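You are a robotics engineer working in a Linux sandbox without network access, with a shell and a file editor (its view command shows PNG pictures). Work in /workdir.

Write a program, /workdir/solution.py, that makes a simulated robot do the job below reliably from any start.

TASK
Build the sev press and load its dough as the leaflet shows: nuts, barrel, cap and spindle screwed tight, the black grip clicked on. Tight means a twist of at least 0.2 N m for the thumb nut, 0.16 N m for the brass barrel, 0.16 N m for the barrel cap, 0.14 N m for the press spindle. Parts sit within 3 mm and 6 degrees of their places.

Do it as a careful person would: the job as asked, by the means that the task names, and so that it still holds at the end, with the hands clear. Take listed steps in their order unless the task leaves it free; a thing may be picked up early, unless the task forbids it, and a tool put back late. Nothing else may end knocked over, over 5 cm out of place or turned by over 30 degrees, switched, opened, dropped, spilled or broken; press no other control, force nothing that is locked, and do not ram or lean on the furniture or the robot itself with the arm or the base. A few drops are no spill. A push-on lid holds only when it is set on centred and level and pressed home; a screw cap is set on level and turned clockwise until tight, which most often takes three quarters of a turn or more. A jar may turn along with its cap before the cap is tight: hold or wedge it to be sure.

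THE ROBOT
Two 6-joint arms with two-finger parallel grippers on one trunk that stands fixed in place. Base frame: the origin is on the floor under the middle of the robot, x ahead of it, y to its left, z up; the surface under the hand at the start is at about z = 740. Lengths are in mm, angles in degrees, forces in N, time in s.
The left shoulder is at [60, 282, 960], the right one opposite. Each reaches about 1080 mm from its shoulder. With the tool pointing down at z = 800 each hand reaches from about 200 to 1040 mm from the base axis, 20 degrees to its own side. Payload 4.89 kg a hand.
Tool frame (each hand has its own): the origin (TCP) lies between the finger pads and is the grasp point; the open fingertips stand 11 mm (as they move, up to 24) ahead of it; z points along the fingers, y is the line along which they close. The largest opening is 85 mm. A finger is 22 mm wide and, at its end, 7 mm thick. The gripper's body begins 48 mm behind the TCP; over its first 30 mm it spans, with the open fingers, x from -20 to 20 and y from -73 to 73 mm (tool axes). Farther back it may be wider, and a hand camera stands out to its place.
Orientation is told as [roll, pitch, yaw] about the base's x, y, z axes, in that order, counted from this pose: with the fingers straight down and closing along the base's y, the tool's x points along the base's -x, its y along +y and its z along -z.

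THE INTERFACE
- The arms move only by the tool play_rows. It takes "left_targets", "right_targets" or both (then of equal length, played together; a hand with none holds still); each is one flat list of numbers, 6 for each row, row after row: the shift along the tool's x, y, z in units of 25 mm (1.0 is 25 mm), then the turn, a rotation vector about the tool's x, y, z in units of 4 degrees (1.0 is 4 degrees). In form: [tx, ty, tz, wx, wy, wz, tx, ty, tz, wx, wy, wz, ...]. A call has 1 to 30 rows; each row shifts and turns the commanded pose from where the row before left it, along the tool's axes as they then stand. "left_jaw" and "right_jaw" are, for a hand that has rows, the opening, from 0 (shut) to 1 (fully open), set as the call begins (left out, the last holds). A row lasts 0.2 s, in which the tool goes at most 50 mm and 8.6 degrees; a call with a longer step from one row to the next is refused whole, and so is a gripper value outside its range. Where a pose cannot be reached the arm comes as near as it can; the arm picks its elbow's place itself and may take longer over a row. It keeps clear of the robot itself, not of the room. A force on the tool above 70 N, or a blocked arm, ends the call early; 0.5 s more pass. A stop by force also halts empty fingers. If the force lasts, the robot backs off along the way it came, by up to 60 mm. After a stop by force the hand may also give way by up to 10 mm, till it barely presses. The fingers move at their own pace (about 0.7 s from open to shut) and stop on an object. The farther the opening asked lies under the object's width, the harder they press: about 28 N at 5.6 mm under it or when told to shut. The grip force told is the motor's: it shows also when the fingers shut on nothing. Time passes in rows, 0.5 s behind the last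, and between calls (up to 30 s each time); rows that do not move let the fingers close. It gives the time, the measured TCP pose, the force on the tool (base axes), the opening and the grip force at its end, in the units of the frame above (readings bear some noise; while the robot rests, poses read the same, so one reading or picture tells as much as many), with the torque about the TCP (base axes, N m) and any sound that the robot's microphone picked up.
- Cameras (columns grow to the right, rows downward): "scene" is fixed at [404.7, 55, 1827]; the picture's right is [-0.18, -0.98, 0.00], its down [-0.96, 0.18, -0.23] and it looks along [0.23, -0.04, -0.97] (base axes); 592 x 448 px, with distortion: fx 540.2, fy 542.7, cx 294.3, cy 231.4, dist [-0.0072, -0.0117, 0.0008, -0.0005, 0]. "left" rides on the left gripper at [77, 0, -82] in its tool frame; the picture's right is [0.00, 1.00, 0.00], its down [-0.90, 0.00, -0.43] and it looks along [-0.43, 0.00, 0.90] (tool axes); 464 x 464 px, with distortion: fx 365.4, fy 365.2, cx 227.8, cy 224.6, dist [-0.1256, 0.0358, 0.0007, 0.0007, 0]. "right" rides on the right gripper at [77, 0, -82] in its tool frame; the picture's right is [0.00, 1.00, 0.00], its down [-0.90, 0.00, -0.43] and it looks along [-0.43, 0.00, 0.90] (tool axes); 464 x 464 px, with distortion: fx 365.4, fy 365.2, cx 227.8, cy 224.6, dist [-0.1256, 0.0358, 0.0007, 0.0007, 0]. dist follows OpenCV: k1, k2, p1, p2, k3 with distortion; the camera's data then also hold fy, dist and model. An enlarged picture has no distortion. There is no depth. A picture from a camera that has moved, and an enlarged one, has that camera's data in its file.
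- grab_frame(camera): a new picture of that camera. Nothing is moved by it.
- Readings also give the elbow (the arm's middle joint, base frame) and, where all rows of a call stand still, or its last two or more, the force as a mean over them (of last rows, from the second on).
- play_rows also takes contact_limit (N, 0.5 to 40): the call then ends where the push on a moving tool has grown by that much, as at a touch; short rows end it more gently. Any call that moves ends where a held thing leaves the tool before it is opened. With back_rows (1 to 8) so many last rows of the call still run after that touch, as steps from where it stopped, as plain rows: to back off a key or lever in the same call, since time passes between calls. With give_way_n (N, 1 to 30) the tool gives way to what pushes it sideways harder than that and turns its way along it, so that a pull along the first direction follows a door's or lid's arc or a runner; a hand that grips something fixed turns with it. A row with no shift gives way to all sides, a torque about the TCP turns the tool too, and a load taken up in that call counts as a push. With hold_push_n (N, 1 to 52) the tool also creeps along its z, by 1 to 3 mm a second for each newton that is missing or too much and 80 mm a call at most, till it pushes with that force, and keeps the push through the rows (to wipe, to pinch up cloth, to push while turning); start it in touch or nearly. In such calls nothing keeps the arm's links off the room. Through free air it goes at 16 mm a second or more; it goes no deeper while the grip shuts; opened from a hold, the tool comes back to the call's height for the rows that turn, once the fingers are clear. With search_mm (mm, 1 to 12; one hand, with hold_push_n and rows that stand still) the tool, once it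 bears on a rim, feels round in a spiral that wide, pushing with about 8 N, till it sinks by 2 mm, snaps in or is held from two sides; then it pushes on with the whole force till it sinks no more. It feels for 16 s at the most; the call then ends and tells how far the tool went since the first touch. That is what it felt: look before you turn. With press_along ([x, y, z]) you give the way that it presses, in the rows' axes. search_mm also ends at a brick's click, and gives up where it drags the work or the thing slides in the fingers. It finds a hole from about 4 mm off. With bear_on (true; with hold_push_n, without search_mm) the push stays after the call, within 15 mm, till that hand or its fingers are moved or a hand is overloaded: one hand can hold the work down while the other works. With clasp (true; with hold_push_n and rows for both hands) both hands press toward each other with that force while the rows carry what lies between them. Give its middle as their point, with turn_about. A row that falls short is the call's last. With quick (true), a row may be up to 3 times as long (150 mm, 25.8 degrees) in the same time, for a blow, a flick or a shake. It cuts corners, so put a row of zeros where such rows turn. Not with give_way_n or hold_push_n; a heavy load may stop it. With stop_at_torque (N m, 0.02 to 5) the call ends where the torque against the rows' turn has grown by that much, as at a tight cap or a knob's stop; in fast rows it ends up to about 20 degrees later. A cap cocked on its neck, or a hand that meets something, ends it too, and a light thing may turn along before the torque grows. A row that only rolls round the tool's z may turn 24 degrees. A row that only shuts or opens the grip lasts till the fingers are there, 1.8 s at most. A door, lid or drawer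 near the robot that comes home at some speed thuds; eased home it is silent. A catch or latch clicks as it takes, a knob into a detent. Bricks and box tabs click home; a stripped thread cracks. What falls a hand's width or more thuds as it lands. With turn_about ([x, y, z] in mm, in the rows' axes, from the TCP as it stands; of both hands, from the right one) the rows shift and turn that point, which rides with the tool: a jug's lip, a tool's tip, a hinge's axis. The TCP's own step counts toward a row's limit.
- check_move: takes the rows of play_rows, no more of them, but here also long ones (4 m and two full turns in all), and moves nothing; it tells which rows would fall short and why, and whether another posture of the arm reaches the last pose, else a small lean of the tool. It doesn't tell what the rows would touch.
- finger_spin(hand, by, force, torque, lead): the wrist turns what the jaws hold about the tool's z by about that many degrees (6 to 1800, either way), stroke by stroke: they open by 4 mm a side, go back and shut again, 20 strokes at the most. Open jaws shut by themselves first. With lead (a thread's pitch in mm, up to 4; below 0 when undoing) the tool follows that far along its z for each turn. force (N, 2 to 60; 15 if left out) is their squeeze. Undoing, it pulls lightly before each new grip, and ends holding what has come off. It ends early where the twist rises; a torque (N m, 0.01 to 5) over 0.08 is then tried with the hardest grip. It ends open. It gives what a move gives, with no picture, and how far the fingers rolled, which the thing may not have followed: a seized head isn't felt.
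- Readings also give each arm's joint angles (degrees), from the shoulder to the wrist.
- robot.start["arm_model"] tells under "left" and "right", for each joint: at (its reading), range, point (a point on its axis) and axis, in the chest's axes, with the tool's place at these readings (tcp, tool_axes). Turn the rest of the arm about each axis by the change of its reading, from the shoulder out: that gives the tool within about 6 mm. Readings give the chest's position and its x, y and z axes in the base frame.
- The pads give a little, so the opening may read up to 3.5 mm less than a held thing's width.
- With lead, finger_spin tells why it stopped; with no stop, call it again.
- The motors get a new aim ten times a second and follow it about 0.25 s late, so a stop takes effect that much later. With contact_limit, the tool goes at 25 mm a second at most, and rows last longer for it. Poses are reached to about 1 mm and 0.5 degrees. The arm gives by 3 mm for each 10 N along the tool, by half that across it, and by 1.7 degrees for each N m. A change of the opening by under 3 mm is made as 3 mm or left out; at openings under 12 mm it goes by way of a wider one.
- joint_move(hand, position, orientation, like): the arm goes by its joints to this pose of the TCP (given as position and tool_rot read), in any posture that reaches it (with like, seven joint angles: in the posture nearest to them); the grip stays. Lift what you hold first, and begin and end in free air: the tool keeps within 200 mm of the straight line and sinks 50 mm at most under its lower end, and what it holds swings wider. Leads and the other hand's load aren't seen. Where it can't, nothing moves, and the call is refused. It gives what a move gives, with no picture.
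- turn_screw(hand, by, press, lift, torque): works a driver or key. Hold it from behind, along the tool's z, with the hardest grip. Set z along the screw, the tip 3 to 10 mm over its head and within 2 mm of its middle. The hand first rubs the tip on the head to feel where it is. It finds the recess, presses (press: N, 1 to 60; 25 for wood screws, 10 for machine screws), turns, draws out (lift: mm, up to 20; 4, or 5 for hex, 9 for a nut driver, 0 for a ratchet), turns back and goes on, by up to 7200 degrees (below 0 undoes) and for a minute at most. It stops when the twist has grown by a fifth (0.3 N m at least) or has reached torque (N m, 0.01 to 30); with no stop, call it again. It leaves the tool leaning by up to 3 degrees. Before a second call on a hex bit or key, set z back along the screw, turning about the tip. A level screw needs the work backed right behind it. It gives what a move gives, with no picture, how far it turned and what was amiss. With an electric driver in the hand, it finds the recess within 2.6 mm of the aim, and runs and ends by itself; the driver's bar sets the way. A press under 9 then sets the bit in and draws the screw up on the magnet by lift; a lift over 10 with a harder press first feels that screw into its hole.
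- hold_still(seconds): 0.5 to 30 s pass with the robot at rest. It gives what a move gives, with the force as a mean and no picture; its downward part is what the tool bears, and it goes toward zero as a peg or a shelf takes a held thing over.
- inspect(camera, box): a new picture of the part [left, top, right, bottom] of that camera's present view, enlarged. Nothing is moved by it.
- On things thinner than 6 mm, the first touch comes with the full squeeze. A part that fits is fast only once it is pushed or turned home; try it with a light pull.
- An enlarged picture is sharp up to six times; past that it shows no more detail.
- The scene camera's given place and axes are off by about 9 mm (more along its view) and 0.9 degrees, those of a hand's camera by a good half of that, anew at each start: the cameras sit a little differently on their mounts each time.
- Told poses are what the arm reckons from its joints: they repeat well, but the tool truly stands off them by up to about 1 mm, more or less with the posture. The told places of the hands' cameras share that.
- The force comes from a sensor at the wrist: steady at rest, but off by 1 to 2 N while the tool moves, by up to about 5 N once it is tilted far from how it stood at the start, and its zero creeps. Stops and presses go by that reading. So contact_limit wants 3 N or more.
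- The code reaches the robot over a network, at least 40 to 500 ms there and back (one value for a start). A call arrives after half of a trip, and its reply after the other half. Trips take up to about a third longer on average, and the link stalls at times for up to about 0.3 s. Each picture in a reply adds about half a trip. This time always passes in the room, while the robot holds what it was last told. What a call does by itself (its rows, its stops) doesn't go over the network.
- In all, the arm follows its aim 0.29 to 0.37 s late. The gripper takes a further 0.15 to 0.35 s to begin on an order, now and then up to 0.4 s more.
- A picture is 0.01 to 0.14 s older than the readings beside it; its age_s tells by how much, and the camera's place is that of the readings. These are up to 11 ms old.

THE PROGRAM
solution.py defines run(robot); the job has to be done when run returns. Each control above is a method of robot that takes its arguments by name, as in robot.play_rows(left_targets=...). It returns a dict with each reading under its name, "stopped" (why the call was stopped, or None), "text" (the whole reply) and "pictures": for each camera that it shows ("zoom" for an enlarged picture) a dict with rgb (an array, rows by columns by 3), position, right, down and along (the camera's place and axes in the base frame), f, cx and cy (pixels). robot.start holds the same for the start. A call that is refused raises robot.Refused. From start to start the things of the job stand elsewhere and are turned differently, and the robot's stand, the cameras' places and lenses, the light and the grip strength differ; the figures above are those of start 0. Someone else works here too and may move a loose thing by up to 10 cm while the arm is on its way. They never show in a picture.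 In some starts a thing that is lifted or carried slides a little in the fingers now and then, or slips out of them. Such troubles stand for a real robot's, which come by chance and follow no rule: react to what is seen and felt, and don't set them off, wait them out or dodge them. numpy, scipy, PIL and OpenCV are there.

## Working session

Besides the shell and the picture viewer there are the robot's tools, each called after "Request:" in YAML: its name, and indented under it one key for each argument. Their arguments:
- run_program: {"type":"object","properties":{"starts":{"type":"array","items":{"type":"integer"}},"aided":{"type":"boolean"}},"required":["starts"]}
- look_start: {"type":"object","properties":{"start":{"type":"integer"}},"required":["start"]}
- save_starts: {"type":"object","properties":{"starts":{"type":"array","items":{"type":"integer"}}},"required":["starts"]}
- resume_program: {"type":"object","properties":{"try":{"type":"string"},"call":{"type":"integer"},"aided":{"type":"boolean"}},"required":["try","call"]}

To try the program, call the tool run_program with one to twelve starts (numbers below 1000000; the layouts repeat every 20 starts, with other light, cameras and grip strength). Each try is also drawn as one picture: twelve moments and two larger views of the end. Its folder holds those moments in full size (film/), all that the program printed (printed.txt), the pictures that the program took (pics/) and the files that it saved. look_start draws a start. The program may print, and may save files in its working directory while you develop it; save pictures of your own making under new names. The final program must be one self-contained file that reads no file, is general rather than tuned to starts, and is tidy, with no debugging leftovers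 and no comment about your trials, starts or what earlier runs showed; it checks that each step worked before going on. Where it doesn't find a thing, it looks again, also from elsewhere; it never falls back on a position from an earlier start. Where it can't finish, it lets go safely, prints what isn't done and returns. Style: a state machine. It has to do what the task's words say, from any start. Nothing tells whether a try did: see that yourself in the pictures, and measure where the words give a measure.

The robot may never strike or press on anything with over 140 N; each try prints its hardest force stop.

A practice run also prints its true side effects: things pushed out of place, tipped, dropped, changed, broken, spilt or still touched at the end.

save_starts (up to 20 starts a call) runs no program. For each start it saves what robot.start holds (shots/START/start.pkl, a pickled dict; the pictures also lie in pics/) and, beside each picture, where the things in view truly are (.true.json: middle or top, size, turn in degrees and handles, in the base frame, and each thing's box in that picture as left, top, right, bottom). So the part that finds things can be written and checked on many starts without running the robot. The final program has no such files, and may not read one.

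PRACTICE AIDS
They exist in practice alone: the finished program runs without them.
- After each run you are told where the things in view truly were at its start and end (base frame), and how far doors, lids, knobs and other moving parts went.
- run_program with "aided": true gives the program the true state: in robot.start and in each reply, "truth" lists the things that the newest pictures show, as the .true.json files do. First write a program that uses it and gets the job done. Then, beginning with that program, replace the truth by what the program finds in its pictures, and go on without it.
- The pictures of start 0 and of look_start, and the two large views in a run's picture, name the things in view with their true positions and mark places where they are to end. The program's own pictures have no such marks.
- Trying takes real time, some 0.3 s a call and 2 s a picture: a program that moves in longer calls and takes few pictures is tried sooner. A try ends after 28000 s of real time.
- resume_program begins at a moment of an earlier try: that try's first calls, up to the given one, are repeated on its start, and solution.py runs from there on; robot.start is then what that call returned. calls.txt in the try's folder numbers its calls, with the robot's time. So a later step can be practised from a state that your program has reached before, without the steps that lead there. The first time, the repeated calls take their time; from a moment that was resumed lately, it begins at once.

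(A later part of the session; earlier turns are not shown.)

```bash
cd /workdir && sed -n 1,330p src/i_job.py
```

```text
# ---------------------------------------------------------------- the job

MOST_VISITS = 12  # to any one state, for any one step
DOUGH_OPENING = 34.5  # holds it lightly, and does not spoil it even if the fingers overshoot


class Job:
    """The state machine. Each state is a method that returns the next state."""

    def __init__(self, robot):
        self.robot, readings = robot, dict(robot.start)
        self.arms = [Arm(robot, name, readings) for name in ("left", "right")]
        self.arm, self.parked, self.calibrated = self.arms[0], set(), False
        self.world, self.steps = World(), list(STEPS)
        self.all_visits = collections.defaultdict(collections.Counter)
        self.begin_step()

    def begin_step(self):
        self.visits = self.all_visits[self.step if self.steps else None]
        self.part, self.views, self.mistaken = None, [], []
        self.failed = None  # the state in which the last setback came
        self.at = None  # where over the base the part has been offered to its seat
        self.turned = 0.0  # since its thread took
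        self.fast = False  # screwed tight or clicked on
        self.unsure = False  # whether things may lie elsewhere than they were last seen
        self.knocked = False  # whether the part may have hit the one below it

    @property
    def step(self):
        return self.steps[0]

    def run(self):
        state = self.survey
        while state:
            self.visits[state] += 1
            if self.visits[state] > MOST_VISITS:
                return self.give_up()
            try:
                state = state()
            except Exception as trouble:  # a setback, a refused call, or pictures that nothing can be made of
                print(f"{self.step.shape.name if self.steps else 'end'}: {trouble}")
                self.failed, state = state, self.recover

    # Helpers

    def park(self, arm):
        if arm not in self.parked:
            self.world.travel(arm, Pose([450, 480 * arm.side, TABLE_HEIGHT + 330], TOOL_DOWN), FULL_OPENING)
            self.parked.add(arm)

    def work_with(self, arm):
        for other in self.arms:
            if other is not arm:
                self.park(other)
        self.parked.discard(arm)
        self.arm = arm

    def seat_foot(self, height):
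        return self.world.press.pose.apply(self.at + height * EZ)

    def seat_axis(self):
        """Where over the base the seat's axis was last seen."""
        return self.step.at + next(at for shape, at in self.world.built if shape is self.step.seat) * [1, 1, 0]

    def is_seated(self, seen, axis):
        """Whether the part, as seen, is in its place, or stands on its seat and is still to be fastened."""
        step, pose, next_state = self.step, stances(seen)[0], self.once_seated()
        highest = step.entry if next_state != self.next_step and self.visits[next_state] < 4 else step.home
        offset = self.world.press.pose.local(pose.p) - axis
        return np.linalg.norm(offset[:2]) < 2.7 and step.home - 2.5 < offset[2] < highest + 2.5 and pose.tilt < 5.5

    def once_seated(self):
        """The state that follows when the part is on its seat."""
        if self.step.thread and not self.fast:
            return self.screw
        return self.click if self.step.shape is GRIP and not self.fast else self.next_step

    def fit_again(self):
        """The state that follows when the part has not gone onto its seat: now and then it is taken anew."""
        self.unsure = True
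        return self.fit_part if self.visits[self.fit_part] % 3 else self.set_down

    def withdraw(self, distance=APPROACH):
        """Draws the open hand back along its fingers."""
        if self.arm.move(backed_off(self.arm.pose, distance), shift=12):
            raise Setback("the hand is caught")

    def put_down_here(self):
        """Lowers the held part till it touches, and lets go."""
        arm = self.arm
        arm.creep(arm.pose.moved((TABLE_HEIGHT - arm.held.lowest) * EZ))
        arm.let_go(RELEASE_ROOM)
        self.withdraw()

    def see_press(self, views, occluders):
        """Takes the press's pose anew from views of the hand at work."""
        press = self.world.press
        yaws = range(-9, 10, 3) if self.failed or self.visits[self.fit_part] > 1 else [0]
        guesses = [press.pose @ Pose(R=turn(EZ, yaw)) for yaw in yaws]
        seen = best_fit(press.shape, views, guesses, shift_grid(6, 0, 0.7), 0.8, 2, occluders,
                        leeway=(5, 5, 0.3, 0.05, 0.05, 3))
        if seen.score < 0.3:
            raise Setback("the press is not where it was")
        press.pose = Pose(seen.pose.p, turn(EZ, bearing(seen.pose.R[:, 0])))

    def see_seat(self, view, occluders):
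        """Where over the base the seat's axis is; the cradle and all on it have a little play."""
        if self.step.seat is BASE:
            return self.step.at
        fitted = self.world.fitted
        seat = next(item for item in fitted if item.shape is self.step.seat)
        seen = fit(seat.shape, [view], seat.pose, (0.8, 0.5, 0.4, 0.3), leeway=(0.5, 0.5, 0.03, 0.02, 0.02, 0.5),
                   occluders=[*occluders, *[item for item in fitted if item is not seat]])
        trusted = seen.score > 0.4 and np.linalg.norm(seen.pose.p - seat.pose.p) < 1.5
        return self.world.press.pose.local((seen if trusted else seat).pose.p) * [1, 1, 0]

    def see_load(self, view):
        """Takes the pose of the part in the fingers anew; it may have slid or tipped between the pads."""
        arm, shape, expected = self.arm, self.step.shape, self.arm.held.pose
        if not arm.holds():
            raise Setback("it slipped out of the fingers")
        if shape is DOUGH:  # the grip bends its outline
            return
        firm = fit(shape, [view], expected, leeway=(0.2, 0.2, 0.2, 0.4, 0.4, 30))
        pads = arm.pose @ Pose((fingertip_lead(arm.opening) - 5) * EZ)
        guesses = [pads @ Pose(slid * EZ, turn(EY, tipped)) @ pads.inverse() @ expected @ Pose(R=turn(EZ, yaw))
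                   for slid in range(-4, 13, 2) for tipped in (0, -5, 5, -11, 11, -20, 20)
                   for yaw in ((0, -10, 10) if shape is GRIP else (0,))]
        loose = best_fit(shape, [view], guesses, shift_grid(7, 0, 0.5), 0.6, 6, prior=expected,
                         leeway=(8, 2, 8, 2, 15, 30), frame=pads)
        seen = loose if loose.score > firm.score + 0.05 and loose.support > firm.support + 5 else firm
        if seen.score < 0.3:
            raise Setback("the part does not show in the fingers")
        arm.load = Item(shape, arm.pose.inverse() @ seen.pose)

    # Finding

    def survey(self):
        """Looks over the whole table and finds all that is still loose."""
        world = self.world
        if self.calibrated:
            for arm in self.arms:
                self.park(arm)
        views = survey_views(self.arms, self.visits[self.survey] - 1)
        self.parked = set()
        if not self.calibrated:
            self.calibrate_cameras(views)
        top = TopView(views)
        world.press = top.find_press(world.press.shape, world.press.pose)
        world.furniture = top.find_furniture()
        for item in world.fitted + world.furniture:
            top.explain(item)
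        world.cloths = top.find_cloths()
        shape, wanted = self.step.shape, [step.shape for step in self.steps]
        world.loose = top.find_parts(wanted, self.mistaken)
        if self.unsure:
            missing = sum(item.shape is shape and item.score > 0.5 for item in world.loose) < wanted.count(shape)
            fallen = top.find_fallen(shape, world.press.pose.apply(perches(self.step)), self.mistaken)
            world.loose += [item for item in fallen if missing or item.score > 0.5]
        self.part, self.unsure = None, False
        return self.locate if self.at is None else self.check

    def calibrate_cameras(self, views):
        world, top = self.world, TopView(views)
        world.press, world.furniture = top.find_press(BASE), top.find_furniture()
        self.parked = {self.arms[0]}  # the survey ends with it well aside
        for arm in reversed(self.arms):
            self.work_with(arm)
            guess = Pose([*world.press.pose.p[:2], TABLE_HEIGHT], turn(EZ, bearing(world.press.pose.R[:, 0])))
            mount, base = calibrate(calibration_views(world, arm), guess)
            if base.score < 0.55:
                raise Setback("the base does not show well enough to set the camera by")
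            arm.mount, world.press = mount, base
            for view in views:
                if view.hand == arm.name:
                    view.camera = view.told.nudged(mount)
        self.calibrated = True

    def locate(self):
        """Looks closely at the part from two sides, and chooses the hand and the grasp."""
        world, shape = self.world, self.step.shape
        candidates = [item for item in world.loose if item.shape is shape]
        if not candidates:
            self.mistaken = []
            raise Setback("it is not in sight")
        if self.part not in candidates:
            self.part = max(candidates, key=lambda item: item.score - stances(item)[0].tilt / 600
                            + 0.4 * world.is_on_press(item))
        part = self.part
        arms = sorted(self.arms, key=lambda arm: arm.side * (world.press.pose.p[1] - part.middle[1]))
        able = [arm for arm in arms if can_finish(world, arm, self.step) and reaches(arm, part.middle)]
        self.work_with((able + [arm for arm in arms if reaches(arm, part.middle)] + arms)[0])
        spins = ((60, -60), (150, 30), (-30, -150))[(self.visits[self.locate] - 1) % 3]
        self.views = []
        for pose in world.viewpoints(self.arm, part.middle, 105, spins[::1 if self.arm.spin > np.mean(spins) else -1]):
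            world.travel(self.arm, pose, FULL_OPENING)
            self.views.append(self.arm.look(part.middle, shape.reach + 18))
        seen = recognise(part, self.views, world.ground_under(part), world.around(part))
        least = convincing_score(shape) - 0.14 - 0.012 * self.visits[self.locate]
        if seen.score > least and self.is_seated(seen, self.seat_axis()):
            world.loose.remove(part)
            self.part, self.at = seen, self.seat_axis()
            return self.once_seated()
        if seen.score < least or any(seen.overlaps(item) for item in world.fitted):
            raise Setback("it is not where it was seen")
        part.pose, part.score = seen.pose, seen.score
        if world.is_on_press(part):
            self.knocked = True
            return self.pick
        return self.look_back if self.knocked and self.step.over else self.pick

    # Moving a part

    def choose_grasp(self):
        """A grasp to fit the part with, or else one to set it down upright, or lying, where there is room."""
        world, arm, part, step = self.world, self.arm, self.part, self.step
        if not (self.knocked and step.over):
            grasp = plan_grasp(world, arm, part, 0, step.lean,
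                               lambda load, band: plan_fitting(world, arm, step, load, band.width))
            if grasp:
                return grasp, self.fit_part
        spots = world.free_spots(self.arms, part.shape.reach)
        for tilt in resting_tilts(part.shape):
            grasp = plan_grasp(world, arm, part, tilt, 70 if topples(part.shape, tilt) else 58,
                               lambda load, band: plan_setting_down(world, arm, spots, load, band.width, tilt, 2.5))
            if grasp:
                return grasp, self.set_down
        raise Setback("there is no way to take it")

    def pick(self):
        world, arm, part = self.world, self.arm, self.part
        grasp, next_state = self.choose_grasp()
        shape, near = part.shape, world.around(part)
        world.travel(arm, backed_off(grasp.pose @ grasp.hold.inverse(), APPROACH), grasp.opening)
        if abs(arm.opening - grasp.opening) > 2:
            arm.set_jaws(grasp.opening)
        view = arm.look(part.middle, shape.reach + 8)
        pose = fit(shape, self.views + [view], grasp.pose, (0.8, 0.5, 0.3, 0.3), occluders=near).pose
        still_there = fit(shape, [view], pose, (1, 0.7, 0.4, 0.3), leeway=(1,) * 6, occluders=near)
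        if still_there.score < (0.28 if self.visits[self.pick] % 2 else 0.15):
            return self.locate
        tool = pose @ grasp.hold.inverse()
        arm.settle(backed_off(tool, APPROACH), 1.2)
        left = arm.creep(tool)
        if left > 2.5:
            arm.missed.append(tool)
            raise Setback("the fingers met something on the way down")
        arm.settle(backed_off(tool, left + 0.5 if left > 1 else 0), 0.8)
        miss = arm.pose.local(tool.p) * [1, 0, 1]
        arm.load, self.at, self.fast = Item(shape, grasp.hold.moved(miss)), None, False
        if not self.close_on(grasp.band.width):
            arm.load = None
            arm.missed += [tool @ Pose(R=turn(EZ, spin)) for spin in (-24, 0, 24)]
            raise Setback("the fingers did not close on it")
        world.loose.remove(part)
        self.unscrew()
        if arm.move(arm.pose.moved(28 * EZ), shift=7) or not arm.holds():
            raise Setback("it did not come up with the hand")
        return next_state

    def close_on(self, width):
        """Closes the fingers on the part. Tells whether they hold something about that wide."""
        arm = self.arm
        if self.step.shape is DOUGH:
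            arm.set_jaws(width + 3)
            arm.play([STILL], DOUGH_OPENING)
            return 0.75 < arm.resting_squeeze() < 8
        arm.set_jaws(0)
        return arm.holds() and abs(arm.opening - width) < 4.5

    def unscrew(self):
        """Takes the held part off its thread, if it has gone on badly."""
        arm, step = self.arm, self.step
        offset = self.world.press.pose.local(arm.held.pose.p) - step.at
        on_seat = np.linalg.norm(offset[:2]) < 6 and step.home - 5 < offset[2] < step.entry + 4
        if not (step.thread and on_seat and self.resists_pull()):
            return
        for _ in range(6 if arm.load.pose.tilt > 170 else 0):
            arm.call("finger_spin", hand=arm.name, by=-360 * (step.thread.turns + 1), force=40,
                     lead=-step.thread.pitch)
            if arm.holds():
                return
        raise Setback("it does not come off its thread")

    def resists_pull(self):
        """Whether the held part stays down under a light pull."""
        arm, before = self.arm, self.arm.pose
        arm.move(before.moved(7 * EZ), shift=0.6, contact_limit=6)
        if not arm.holds():
            raise Setback("it slipped out of the fingers")
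        return arm.pose.p[2] - before.p[2] < 1.5

    def set_down(self):
        """Puts the held part on the bare table, to take it anew."""
        world, arm, shape = self.world, self.arm, self.step.shape
        spots = world.free_spots(self.arms, shape.reach)
        plans = (plan_setting_down(world, arm, spots, arm.load, arm.opening, tilt, 5)
                 for tilt in resting_tilts(shape) + [180])
        tool = next(filter(None, plans), None)
        if tool is None:
            raise Setback("there is no way to set it down")
        world.travel(arm, tool.moved(25 * EZ))
        self.see_load(arm.look(arm.held.middle, shape.reach + 12))
        tool = tool.moved((TABLE_HEIGHT - Item(shape, tool @ arm.load.pose).lowest) * EZ)
        lift = least_lift(world, arm, tool, arm.opening, 16) or 0
        if arm.creep(tool.moved((lift or -1.5) * EZ), slack=5) > 12:
            world.furniture.append(Item(shape, tool @ arm.load.pose))
            raise Setback("something lies on the spot for it")
        self.part, self.at = arm.held, None
        toppled = topples(shape, self.part.pose.tilt)
        if toppled:
            self.part.pose = Pose([*self.part.middle[:2], TABLE_HEIGHT])
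        arm.let_go(RELEASE_ROOM + 4)
        world.loose.append(self.part)
        self.withdraw()
        return self.survey if self.unsure or toppled else self.locate

    def fit_part(self):
        """Brings the held part over its seat, looks at both, and lowers it till it sits."""
        world, arm, step = self.world, self.arm, self.step
        above = plan_fitting(world, arm, step, arm.load, arm.opening)
        if above is None:
            return self.set_down
        world.travel(arm, above)
        between = (arm.held.middle + world.press.pose.apply(step.at + step.entry * EZ)) / 2
        close = arm.look(between, min(step.shape.reach, 45) + 22)
        self.see_load(close)
        self.see_press([arm.look(world.press.middle, 110), close], [arm.held])
```

```bash
cd /workdir && sed -n 330,562p src/i_job.py
```

```text
        self.see_press([arm.look(world.press.middle, 110), close], [arm.held])
        self.at, held = self.see_seat(close, [arm.held]), arm.held
        R = swing(held.pose.axis, EZ) @ held.pose.R
        if step.shape is CRADLE:
            R = turn(EZ, wrap(bearing(world.press.pose.R[:, 0]) - bearing(R[:, 0]), CRADLE.period)) @ R
        tool = Pose(self.seat_foot(step.rest), R) @ arm.load.pose.inverse()
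        lift = least_lift(world, arm, tool, arm.opening, step.drop + 1)
        if lift is None:
            return self.set_down
        if step.shape is DISH:
            arm.settle(tool.moved((hover_height(world, step) - step.rest - 10) * EZ), 1.5)
        arm.settle(tool.moved((step.entry + 6 - step.rest) * EZ), 0.4)
        if not self.lower(tool.moved(lift * EZ), expect_touch=lift < 0.6):
            arm.move(tool.moved((step.entry + 15 - step.rest) * EZ), shift=8)
            return self.fit_again()
        if step.thread:
            return self.start_thread
        arm.let_go(RELEASE_ROOM)
        self.withdraw()
        return self.click if step.shape is GRIP else self.check

    def lower(self, goal, expect_touch):
        """Lowers the held part into its seat, feeling round if it catches. Tells whether it got there."""
        arm, step = self.arm, self.step
        beyond = 2.5 if expect_touch else 0.0
        for feeling in (False, True):
            if feeling:
                arm.play([STILL] * 2, hold_push_n=5, search_mm=3, press_along=self.downward())
            past_entry = self.seat_foot(step.entry - 3)[2] - arm.held.pose.p[2]
            if goal.p[2] - arm.pose.p[2] + 6 < past_entry < -1:
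                arm.creep(arm.pose.moved(past_entry * EZ))
            place = arm.pose if feeling else goal
            arm.creep(Pose([*place.p[:2], goal.p[2] - beyond], goal.R), slack=beyond + 2.2)
            if not arm.holds():
                raise Setback("it slipped out of the fingers")
            if arm.pose.p[2] - goal.p[2] < 2.2:
                return True
        return False

    def downward(self):
        return (-self.arm.load.pose.axis).round(4).tolist()

    # Fastening

    def start_thread(self):
        """Presses and turns the part till a light pull shows that its thread has taken."""
        arm, down = self.arm, self.downward()
        rows = [np.r_[0, 0, 0, 7.5 * np.array(down)]] * round(first_turn(arm.load) / 7.5)
        push = dict(hold_push_n=3.5, press_along=down, turn_about=arm.load.pose.p.round(2).tolist())
        for feeling in (False, True):
            if feeling:
                arm.play([-row for row in rows], turn_about=push["turn_about"])
                arm.creep(arm.pose.moved(-10 * EZ), slack=7)
                arm.play([STILL] * 2, hold_push_n=5, search_mm=3, press_along=down)
            arm.play([STILL] + rows, **push)
            self.part = arm.held
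            if self.resists_pull():
                self.turned = first_turn(arm.load)
                straight = arm.load.pose.tilt > 176 and not feeling
                arm.let_go(RELEASE_ROOM + 1)
                if straight:
                    return self.screw
                self.withdraw()
                return self.check
        arm.move(arm.pose.moved(20 * EZ), shift=7)
        return self.fit_again()

    def screw(self):
        """Turns the part, stroke by stroke, till it is tight."""
        arm, step, thread = self.arm, self.step, self.step.thread
        width = BANDS[step.shape][0].width
        height = np.clip(self.world.press.pose.local(self.part.pose.p)[2], step.home, step.rest)
        before, snug, idle, stroke = self.turned, False, [], 2 * SPIN_LIMIT - 6
        while not self.fast and self.turned - before < 360 * (thread.turns + 2.5):
            foot = self.seat_foot(max(height - thread.pitch * (self.turned - before) / 360, step.home))
            tool = arm.spun(coaxial_pose(step.shape, foot), SPIN_LIMIT - 3)
            if np.linalg.norm(arm.pose.p - tool.p) > 12:
                self.world.travel(arm, backed_off(tool, APPROACH), width + 12)
                if arm.creep(tool) > 2.5:
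                    raise Setback("the fingers met something on the way down")
            elif arm.move(tool):
                raise Setback("the open hand was stopped")
            arm.settle(tool, 0.8)
            idle.append(arm.twist)
            arm.set_jaws(0)
            if abs(arm.opening - width) > 4.5:
                raise Setback("it is not between the fingers")
            spin = arm.spin
            if not snug:
                brisk = np.clip(360 * thread.turns - 70 - self.turned, 0, stroke)
                snug = bool(arm.play(rolls(brisk) + rolls(stroke - brisk, 8), hold_push_n=3, stop_at_torque=0.18))
            if snug:
                snug = self.tighten(np.mean(idle))
            self.turned += max(spin - arm.spin, 60)
            arm.let_go(width + 10 - arm.opening)
        self.withdraw()
        return self.check

    def tighten(self, zero):
        """Turns on by small steps to well over the twist asked. Tells whether the thread still feels snug."""
        arm, tight, twists = self.arm, self.step.thread.tight, []
        while arm.spin > 10 - SPIN_LIMIT:
            arm.play(rolls(4 if twists and twists[-1] > 0.09 else 7))
            twists.append(arm.twist - zero)
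            slipping = sum(twist > 0.6 * tight for twist in twists) > 14 and sorted(twists)[-2] > 1.15 * tight
            if twists[-1] > tight + 0.11 or slipping:
                self.fast = True
                return True
            if len(twists) > 7 and max(twists[-8:]) < 0.09:
                return False
        return True

    def click(self):
        """Presses the grip home with the shut fingertips."""
        arm, step = self.arm, self.step
        top = self.seat_foot(step.rest + GRIP.height)
        tool = arm.spun(Pose(top + fingertip_lead(0) * EZ, TOOL_DOWN), np.clip(arm.spin, -140, 140))
        arm.move(tool.moved(14 * EZ), shift=12)
        arm.set_jaws(0)
        if arm.opening > 3 or arm.creep(tool.moved(-4 * EZ), slack=8) > 12:
            raise Setback("the fingertips did not reach its top")
        arm.heard = ""
        for force in (20, 35, 50):
            arm.play([STILL] * 10, hold_push_n=force)
            if "click" in arm.heard or "snap" in arm.heard:
                self.fast = True
                break
        self.withdraw(20)
        return self.check if self.fast else self.try_grip

    def try_grip(self):
        """No click was heard: a light pull tells whether the grip is on all the same."""
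        arm, width = self.arm, BANDS[GRIP][0].width
        tool = arm.spun(coaxial_pose(GRIP, self.seat_foot(self.step.home)), arm.spin)
        arm.set_jaws(width + 14)
        if arm.creep(tool) < 2.5:
            arm.set_jaws(0)
            before = arm.pose
            arm.move(before.moved(3 * EZ), shift=0.3, contact_limit=3)
            self.fast = arm.pose.p[2] - before.p[2] < 1.2
            arm.move(before, shift=1, contact_limit=4)
            arm.let_go(RELEASE_ROOM)
        self.withdraw()
        return self.check

    # Checking, and getting out of trouble

    def check(self):
        """Looks whether the part sits in its place."""
        world, arm, step = self.world, self.arm, self.step
        shape, spin = step.shape, np.clip(arm.spin, -150, 150)
        for turned in (0, 100, 200):
            middle = self.seat_foot(step.home + shape.height / 2)
            pose = world.viewpoints(arm, middle, shape.height / 2 + 70, [wrap(spin - np.sign(spin) * turned, 320)])[0]
            if shape is DOUGH:  # it shows only from straight above the barrel
                pose = world.viewpoints(arm, middle - 60 * pose.R[:, 0], 105, [arm.posture(pose).spin])[0]
            world.travel(arm, pose, FULL_OPENING)
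            view = arm.look(middle, shape.reach + 20)
            self.see_press([arm.look(world.press.middle, 110)], [Item(shape, Pose(self.seat_foot(step.home)))])
            home = Pose(self.seat_foot(step.home), world.press.pose.R)
            self.part = self.see_dough(view, home) if shape is DOUGH else self.see_seated(view, home)
            if self.part.score > 0.35 and self.is_seated(self.part, self.at):
                return self.once_seated()
        self.part, self.at = Item(shape, home), None
        world.loose.append(self.part)
        return self.locate

    def see_seated(self, view, home):
        """The part on its seat's axis, as far down as it has gone."""
        step = self.step
        guesses = [home @ Pose(up * EZ, turn(EZ, yaw)) for up in np.arange(0, step.entry - step.home + 4, 2)
                   for yaw in (range(0, 30, 5) if step.shape is GRIP else [0])]
        return best_fit(step.shape, [view], guesses, shift_grid(2, 0, 0.5), 0.6, occluders=self.world.fitted,
                        prior=home, leeway=(0.3, 0.3, 30, 1, 1, 30))

    def see_dough(self, view, home):
        """The dough deep in the barrel. It may be dented, and counts as seen only if it hides the die's holes."""
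        seen = best_fit(DOUGH, [view], [home], shift_grid(2, 0, 0.5), 0.6, occluders=self.world.fitted, prior=home,
                        leeway=(0.2, 0.2, 0.3, 0.3, 0.3, 30))
        seen.score *= view.mottling(home.apply(DOUGH.height * EZ), 9) < 0.04
        return seen

    def next_step(self):
        self.world.set_built(self.world.built + [(self.step.shape, self.at + self.step.home * EZ)])
        print(f"{self.step.shape.name}: fitted")
        self.steps.pop(0)
        self.begin_step()
        return self.locate if self.steps else self.finish

    def look_back(self):
        """Opens the step of the part below again, to check that part and to set it right if need be."""
        world, step = self.world, next(step for step in STEPS if step.shape is self.step.over)
        self.work_with(max(self.arms, key=lambda arm: (can_finish(world, arm, step), arm is self.arm)))
        world.set_built([(shape, at) for shape, at in world.built if shape is not step.shape])
        self.steps.insert(0, step)
        self.begin_step()
        self.at = self.seat_axis()
        return self.check

    def recover(self):
        """Frees the hand after a setback and picks the state to go on with."""
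        arm, self.unsure = self.arm, True
        self.knocked |= arm.load is not None
        if self.failed in (self.locate, self.pick) and self.part in self.world.loose:
            self.mistaken.append(self.part)
        if arm.holds() and arm.creep(arm.pose.moved(20 * EZ), limit=8) < 15:
            return self.set_down
        arm.let_go(12)
        if arm.pose.p[2] < TABLE_HEIGHT + self.world.press.shape.height + 60:
            arm.creep(backed_off(arm.pose, APPROACH), limit=10)
        if not self.steps:
            return self.finish
        return self.survey if self.at is None or self.failed in (self.check, self.survey) else self.check

    def finish(self):
        for arm in self.arms:
            self.park(arm)
        print("The press is built and loaded.")

    def give_up(self):
        """Puts down what is held, clears the hands and tells what is left."""
        for put_down in (self.set_down, self.put_down_here):
                if self.arm.holds():
                    put_down()
        for arm in self.arms:
                self.park(arm)
        print("Not done:", ", ".join(step.shape.name for step in self.steps) or "clearing the hands")


def run(robot):
    Job(robot).run()
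```

```bash
cd /workdir && cat src/e_survey.py
```

```text
# ---------------------------------------------------------------- finding things

TABLE_HEIGHT = 740.0
SUNK = 6.0  # a fit that lies deeper than this under the ground is wrong


def in_the_way(items, point):
    """Those of the items that may hide a part at that point from a camera."""
    return [item for item in items if item.gap(point) < 70 and item.shape not in (BOARD, RAILS, LEAFLET, WALL)]


def attitudes(shape):
    """The ways a loose thing may rest, in groups from the likeliest to the rarest."""
    def leaning(tilts, step, yaws=(0,)):
        return [turn(EZ, side) @ turn(EY, tilt) @ turn(EZ, yaw)
                for tilt in tilts for side in range(0, 360, step) for yaw in yaws]

    if shape is SPINDLE:
        return [[np.eye(3)] + leaning((76, 90), 10)]
    if shape is CRADLE:
        return [leaning((0, 180), 360, range(0, 120, 6)), leaning((20, 160), 60, range(0, 120, 12))]
    flat = leaning((0, 180), 360, range(0, shape.period or 1, 10))
    groups = [leaning((20,), 45), leaning((45, 160), 30), leaning((90,), 15)]
    return [flat, groups[0] + groups[2], groups[1]] if shape.can_lie else [flat, *groups]


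def resting(shape, rotations, spot, ground):
    """Poses in these attitudes with the thing's middle over the spot and its lowest point on the ground."""
    return [Pose([*(spot - R @ shape.middle)[:2], ground - (shape.cloud @ R[2]).min()], R) for R in rotations]


def wobbles(pose, shape, tilt, first=0):
    """The pose leaning by that much to each side about the thing's middle."""
    middle = pose.apply(shape.middle)
    turns = [turn(heading(first + side), tilt) for side in range(0, 360, 60)]
    return [Pose(middle - R @ pose.R @ shape.middle, R @ pose.R) for R in turns]


def polish(item, views, convincing, ground, occluders=(), cell=1.0):
    """Fits again from poses round the item's, for as long as that gives a better fit."""
    shape, tilts = item.shape, [4, 9, 16]
    for attempt in range(7):
        if item.score > convincing or not tilts:
            break
        tilt = tilts.pop(0)
        guesses = wobbles(item.pose, shape, tilt, 23 * attempt)
        guesses += [item.pose @ Pose(R=turn(EZ, yaw)) for yaw in range(4, shape.period, 4)]
        starts = search(shape, views, guesses, shift_grid(5, 6, cell), cell, occluders)[:4]
        rivals = [fit(shape, views, pose, occluders=occluders) for _, pose in starts]
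        rivals.append(fit(shape, views, item.pose, (tilt / 4, tilt / 5, 1, 0.7, 0.5, 0.3, 0.3), occluders=occluders))
        rival = max(rivals, key=lambda rival: rival.support)
        if rival.support > item.support + 3 and rival.lowest > ground - SUNK:
            item, tilts = rival, [4, 9, 16]
    return item


def identify(shape, views, spot, radius, ground, convincing, occluders=(), starts=3, cell=1.3):
    """The pose of a thing that rests near the spot, on or a little over the ground at that height."""
    best = Item(shape, Pose(spot), 0.0, -np.inf)
    for group in attitudes(shape):
        guesses = resting(shape, group, spot, ground + 7)
        found = search(shape, views, guesses, shift_grid(radius, 9, cell), cell, occluders)[:starts]
        guesses = [guess for _, pose in found[:3] for guess in wobbles(pose, shape, 9)]
        for _, start in found + search(shape, views, guesses, shift_grid(6, 6, cell), cell, occluders)[:starts]:
            item = fit(shape, views, start, (2, 1.5, 1, 0.7, 0.5, 0.3), occluders=occluders)
            if item.support > best.support and item.lowest > ground - SUNK:
                best = item
        if best.score > convincing:
            break
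    return best


def convincing_score(shape):
    """What a good fit scores in close views; some outlines show less clearly than others."""
    return 0.62 if shape in (CRADLE, SPINDLE, DOUGH) else 0.7


def recognise(item, views, ground, occluders):
    """The exact pose, from close views, of a part that is known roughly."""
    shape, convincing = item.shape, convincing_score(item.shape)
    ground = ground if item.lowest < ground + 22 else item.lowest - 7
    flat = resting(shape, attitudes(shape)[0], item.middle, ground)
    rivals = [best_fit(shape, views, [item.pose], shift_grid(6, 6, 1.0), occluders=occluders),
              best_fit(shape, views, flat, shift_grid(6, 0, 1.0), occluders=occluders),
              identify(shape, views, item.middle, 14, ground, convincing, occluders, 8)]
    best = max(rivals, key=lambda rival: (rival.lowest > ground - SUNK, rival.support))
    return polish(best, views, convincing, ground, occluders)


class TopView:
    """The table seen from straight above, put together from several views. Bare table has colour 1."""
    CELL = 2.0

    def __init__(self, views):
        self.views, self.known = views, []
        xs, ys = np.arange(290, 1010, self.CELL), np.arange(-600, 720, self.CELL)
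        self.points = np.stack(np.broadcast_arrays(xs[:, None], ys, TABLE_HEIGHT + 12), -1)
        self.shown = np.zeros((len(views), *self.points.shape[:2]), bool)
        self.edges = np.zeros((len(views), 3, *self.points.shape[:2]), np.float16)
        layers = np.full((len(views), *self.points.shape), np.inf, np.float32)
        for view, layer, shown, edges in zip(views, layers, self.shown, self.edges):
            pixels = view.project(self.points).astype(np.float32)
            shown |= ((pixels > 0) & (pixels < view.size)).all(-1)
            shown[shown] = view.shows(self.points[shown])
            shown &= cv2.erode(shown.astype(np.uint8), np.ones((11, 11))) > 0
            image = cv2.remap(view.image, pixels, None, cv2.INTER_LINEAR)
            edges[:], colours = edge_tensor(image, shown), image[shown]
            low, high = np.percentile(colours.sum(1), (55, 90))
            layer[shown] = colours / np.median(colours[(colours.sum(1) >= low) & (colours.sum(1) <= high)], axis=0)
        self.unexplained = self.shown.copy()
        self.free = self.shown.any(0)
        layers.sort(0)
        count = self.shown.sum(0)[None, ..., None]
        median = sum(np.take_along_axis(layers, (count - k) // 2, 0)[0] for k in (0, 1)) / 2
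        red, green, blue = np.moveaxis(np.where(self.free[..., None], median, 1), -1, 0)
        self.light = (red + green + blue) / 3
        self.maps = {"gold": np.clip((green - blue - 0.07) / 0.12, 0, 1),
                     "red": np.clip((red - green - 0.17) / 0.1, 0, 1) * (green - blue < 0.1),
                     "blue": np.clip((blue - red - 0.15) / 0.1, 0, 1)}
        self.plain = 1 - np.max(list(self.maps.values()), axis=0)
        self.maps["wood"] = np.clip((0.88 - self.light) / 0.1, 0, 1) * (red > blue) * self.plain
        self.on_board = np.zeros_like(self.free)

    def views_of(self, point, count=4):
        """The nearest views that show that point."""
        shown = [view for view in self.views if view.shows(np.array([point]), 20)[0]]
        return sorted(shown, key=lambda view: np.linalg.norm(view.camera.p - point))[:count]

    def hull(self, points, margin):
        """The cells within the margin of the points' hull."""
        cells = np.clip((points[:, :2] - self.points[0, 0, :2]) / self.CELL, -2000, 2000)
        corners = cv2.convexHull(np.round(cells[:, ::-1]).astype(np.int32))
        mask = cv2.fillConvexPoly(np.zeros(self.free.shape, np.uint8), corners, 1)
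        cv2.polylines(mask, [corners], True, 1, round(2 * margin / self.CELL))
        return mask > 0

    def explain(self, item):
        """Takes a known thing out of each view. A board stays, as things lie on it."""
        self.known.append(item)
        if item.shape is BOARD:
            self.on_board |= self.hull(item.cloud, 1)
            return
        for view, unexplained in zip(self.views, self.unexplained):
            eye = view.camera.p
            for cloud in item.shape.clouds:
                rays = item.pose.apply(cloud) - eye
                reach = (eye[2] - self.points[0, 0, 2]) / np.maximum(-rays[:, 2:], 10)
                unexplained &= ~self.hull(eye + reach * rays, 4)

    def colour_map(self, colour, radius=20.0):
        """How much each cell looks like a thing of that colour that is not known yet."""
        votes = self.unexplained.sum(0)
        if colour == "pale":  # pale things show only by edges that face all ways
            edges = sum(edges * np.float32(edges[0] * shown) for edges, shown in zip(self.edges, self.unexplained))
            edges = edges / np.maximum(votes, 2)
            strength, cosine, sine = (cv2.GaussianBlur(m * self.plain, (0, 0), radius / 5) for m in edges)
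            looks = 3 * np.maximum(strength - 1.15 * np.hypot(cosine, sine), 0)
        elif colour == "black":
            wood = np.median(self.light[self.on_board & self.free]) if (self.on_board & self.free).any() else 1.0
            level = np.where(self.on_board, wood, 1.0)
            ground = level * cv2.medianBlur(np.clip(self.light / level * 128, 0, 255).astype(np.uint8), 51) / 128
            looks = np.clip((0.85 - self.light / ground) / 0.15, 0, 1) * self.plain
        else:
            looks = self.maps[colour]
        return (looks * self.free * (2 * votes > self.shown.sum(0))).astype(np.float32)

    def peaks(self, colour, radius, count, corners=False):
        """The middles of the patches that most look like a disc, or a square, of that colour."""
        reach = int((radius + 14) * (1.3 if corners else 1) / self.CELL)
        x, y = np.mgrid[-reach:reach + 1, -reach:reach + 1] * self.CELL
        sizes = [np.hypot(x, y)]
        if corners:
            sizes = [np.maximum(abs(x * c + y * s), abs(y * c - x * s)) for c, s, _ in map(heading, range(-20, 21, 5))]
        looks, response = self.colour_map(colour, radius), 0
        for size in sizes:
            patch, ring = size < radius, (size > radius + 6) & (size < radius + 14)
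            kernel = (patch / patch.sum() - 0.8 * ring / ring.sum()).astype(np.float32)
            response = np.maximum(response, cv2.filter2D(looks, -1, kernel, borderType=cv2.BORDER_CONSTANT))
        for _ in range(count):
            best = np.unravel_index(response.argmax(), response.shape)
            if response[best] < 0.02:
                return
            if self.views_of(self.points[best]):
                yield self.points[best]
            apart = 2 * radius if corners else radius + 12
            response[np.linalg.norm(self.points - self.points[best], axis=-1) < apart] = 0

    def find_press(self, shape, last=None):
        """The press as far as it is built: where it was last seen, or else wherever its base shows."""
        level = (20, 20, 8, 1, 1, 30)
        if last and self.views_of(last.p):
            press = best_fit(shape, self.views_of(last.p), [last], shift_grid(8, 0, 1.0), 1.5, leeway=level)
            if press.score > 0.4:
                return press
        for spot in self.peaks("red", 78, 1):
            guesses = [Pose([*spot[:2], TABLE_HEIGHT + up], turn(EZ, yaw))
                       for yaw in range(0, shape.period, 6) for up in (-8, 0, 8)]
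            press = best_fit(shape, self.views_of(spot, 1), guesses, shift_grid(20, 0, 1.0), 1.5, leeway=level)
            if press.score > 0.35:
                return press
        raise Setback("the press base is not in sight")

    def find_furniture(self):
        """The boards with what is fixed on them, and the leaflet behind them."""
        boards, fittings = [], []
        for spot in self.peaks("wood", 133, 2, corners=True):
            views = self.views_of(spot)
            guesses = [Pose([*spot[:2], TABLE_HEIGHT], turn(EZ, yaw)) for yaw in range(-20, 21, 2)]
            board = best_fit(BOARD, views, guesses, shift_grid(20, 0, 2), 2.5, 2, spreads=(4, 3, 2, 1, 1),
                             leeway=(20, 20, 0.1, 0.05, 0.05, 30))
            if board.score > 0.25:
                boards.append(board)
                options = [(*search(shape, views, [board.pose], shift_grid(3, 0, 1))[0], shape)
                           for shape in (HOLDER, RAILS)]
                _, pose, shape = max(options, key=lambda option: option[0])
                fittings.append(Item(shape, pose))
        if not boards:
            return []
        foot = np.mean([board.pose.p for board in boards], axis=0) + 158 * EX
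        guesses = [Pose(foot, turn(EZ, yaw) @ turn(EY, 30)) for yaw in range(-8, 9, 2)]
        views = self.views_of(foot + 150 * EY, 2) + self.views_of(foot - 150 * EY, 2)
        leaflet = search(LEAFLET, views, guesses, shift_grid(24, 0, 2), 2.0, boards)[0][1]
        return boards + fittings + [Item(LEAFLET, leaflet), Item(WALL, Pose(foot + 185 * EX))]

    def find_cloths(self):
        coloured = (np.maximum(self.colour_map("gold"), self.colour_map("blue")) > 0.5).astype(np.uint8)
        _, labels, sizes, _ = cv2.connectedComponentsWithStats(cv2.morphologyEx(coloured, cv2.MORPH_OPEN,
                                                                                np.ones((3, 3))))
        border = cv2.erode(self.free.astype(np.uint8), np.ones((5, 5)), borderValue=0) == 0
        least = np.where(np.isin(labels, labels[border]), 1500, 8000)
        cloths = (labels > 0) & (sizes[labels, cv2.CC_STAT_AREA] * self.CELL ** 2 > least) & ~self.on_board
        heaps = Heaps(self, cloths)
        self.free &= heaps.field > 14
        return heaps

    def likely_spots(self, shape):
        """Where on the table the colours suggest a part of that shape."""
        radius = {"pale": shape.reach, "red": 34}.get(shape.colour, shape.solids[0].radius)
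        spots = list(self.peaks(shape.colour, min(radius, 38), 6))
        if shape is SPINDLE:
            spots = [item.pose.apply(HOLDER.core) for item in self.known if item.shape is HOLDER] + spots
        return [np.array([*spot[:2], TABLE_HEIGHT]) for spot in spots]

    def find_near(self, shape, spot, radius, mistaken):
        """A part of that shape that rests near the spot, or None. It scores less where finds have proved wrong."""
        views, near = self.views_of(spot + 12 * EZ), in_the_way(self.known, spot)
        if len(views) < 2:
            return None
        item = identify(shape, views, spot, radius, spot[2], 0.62, near)
        item.score -= 0.17 * sum(other.shape is shape and np.linalg.norm(item.middle - other.middle) < 22
                                 for other in mistaken)
        taken = any(item.overlaps(other) for other in near if other.shape is not HOLDER)
        return item if item.score > 0.3 and not taken else None

    def find_parts(self, shapes, mistaken):
        """Finds the listed parts on the table, the most telling ones first."""
        parts = []
        for shape in sorted(shapes, key=lambda shape: (shape.colour == "pale", -shape.solids[0].radius)):
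            best, most = None, 0.3
            for rank, spot in enumerate(self.likely_spots(shape)):
                item = self.find_near(shape, spot, 8 + 0.5 * shape.reach, mistaken)
                if item and item.score - 0.025 * rank > most:
                    best, most = item, item.score - 0.025 * rank
                    if item.score > 0.5:
                        break
            if best:
                self.explain(best)
                parts.append(best)
        return parts

    def find_fallen(self, shape, spots, mistaken):
        """The likeliest part of that shape near one of the spots, as a list of one or none."""
        finds = filter(None, (self.find_near(shape, spot, 28, mistaken) for spot in spots))
        return sorted(finds, key=lambda item: item.score * item.support)[-1:]


class Heaps:
    """Soft things that lie about on the table, as an obstacle."""
    HEIGHT = 40.0
    shape = None

    def __init__(self, top_view, mask):
        self.corner, self.cell = top_view.points[0, 0, :2], top_view.CELL
        self.field = np.minimum(cv2.distanceTransform((~mask).astype(np.uint8), cv2.DIST_L2, 3), 1e3) * self.cell

    def distance(self, points):
        cells = np.clip(((points[..., :2] - self.corner) / self.cell).astype(int), 0, np.array(self.field.shape) - 1)
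        return np.maximum(self.field[cells[..., 0], cells[..., 1]], points[..., 2] - TABLE_HEIGHT - self.HEIGHT)
```

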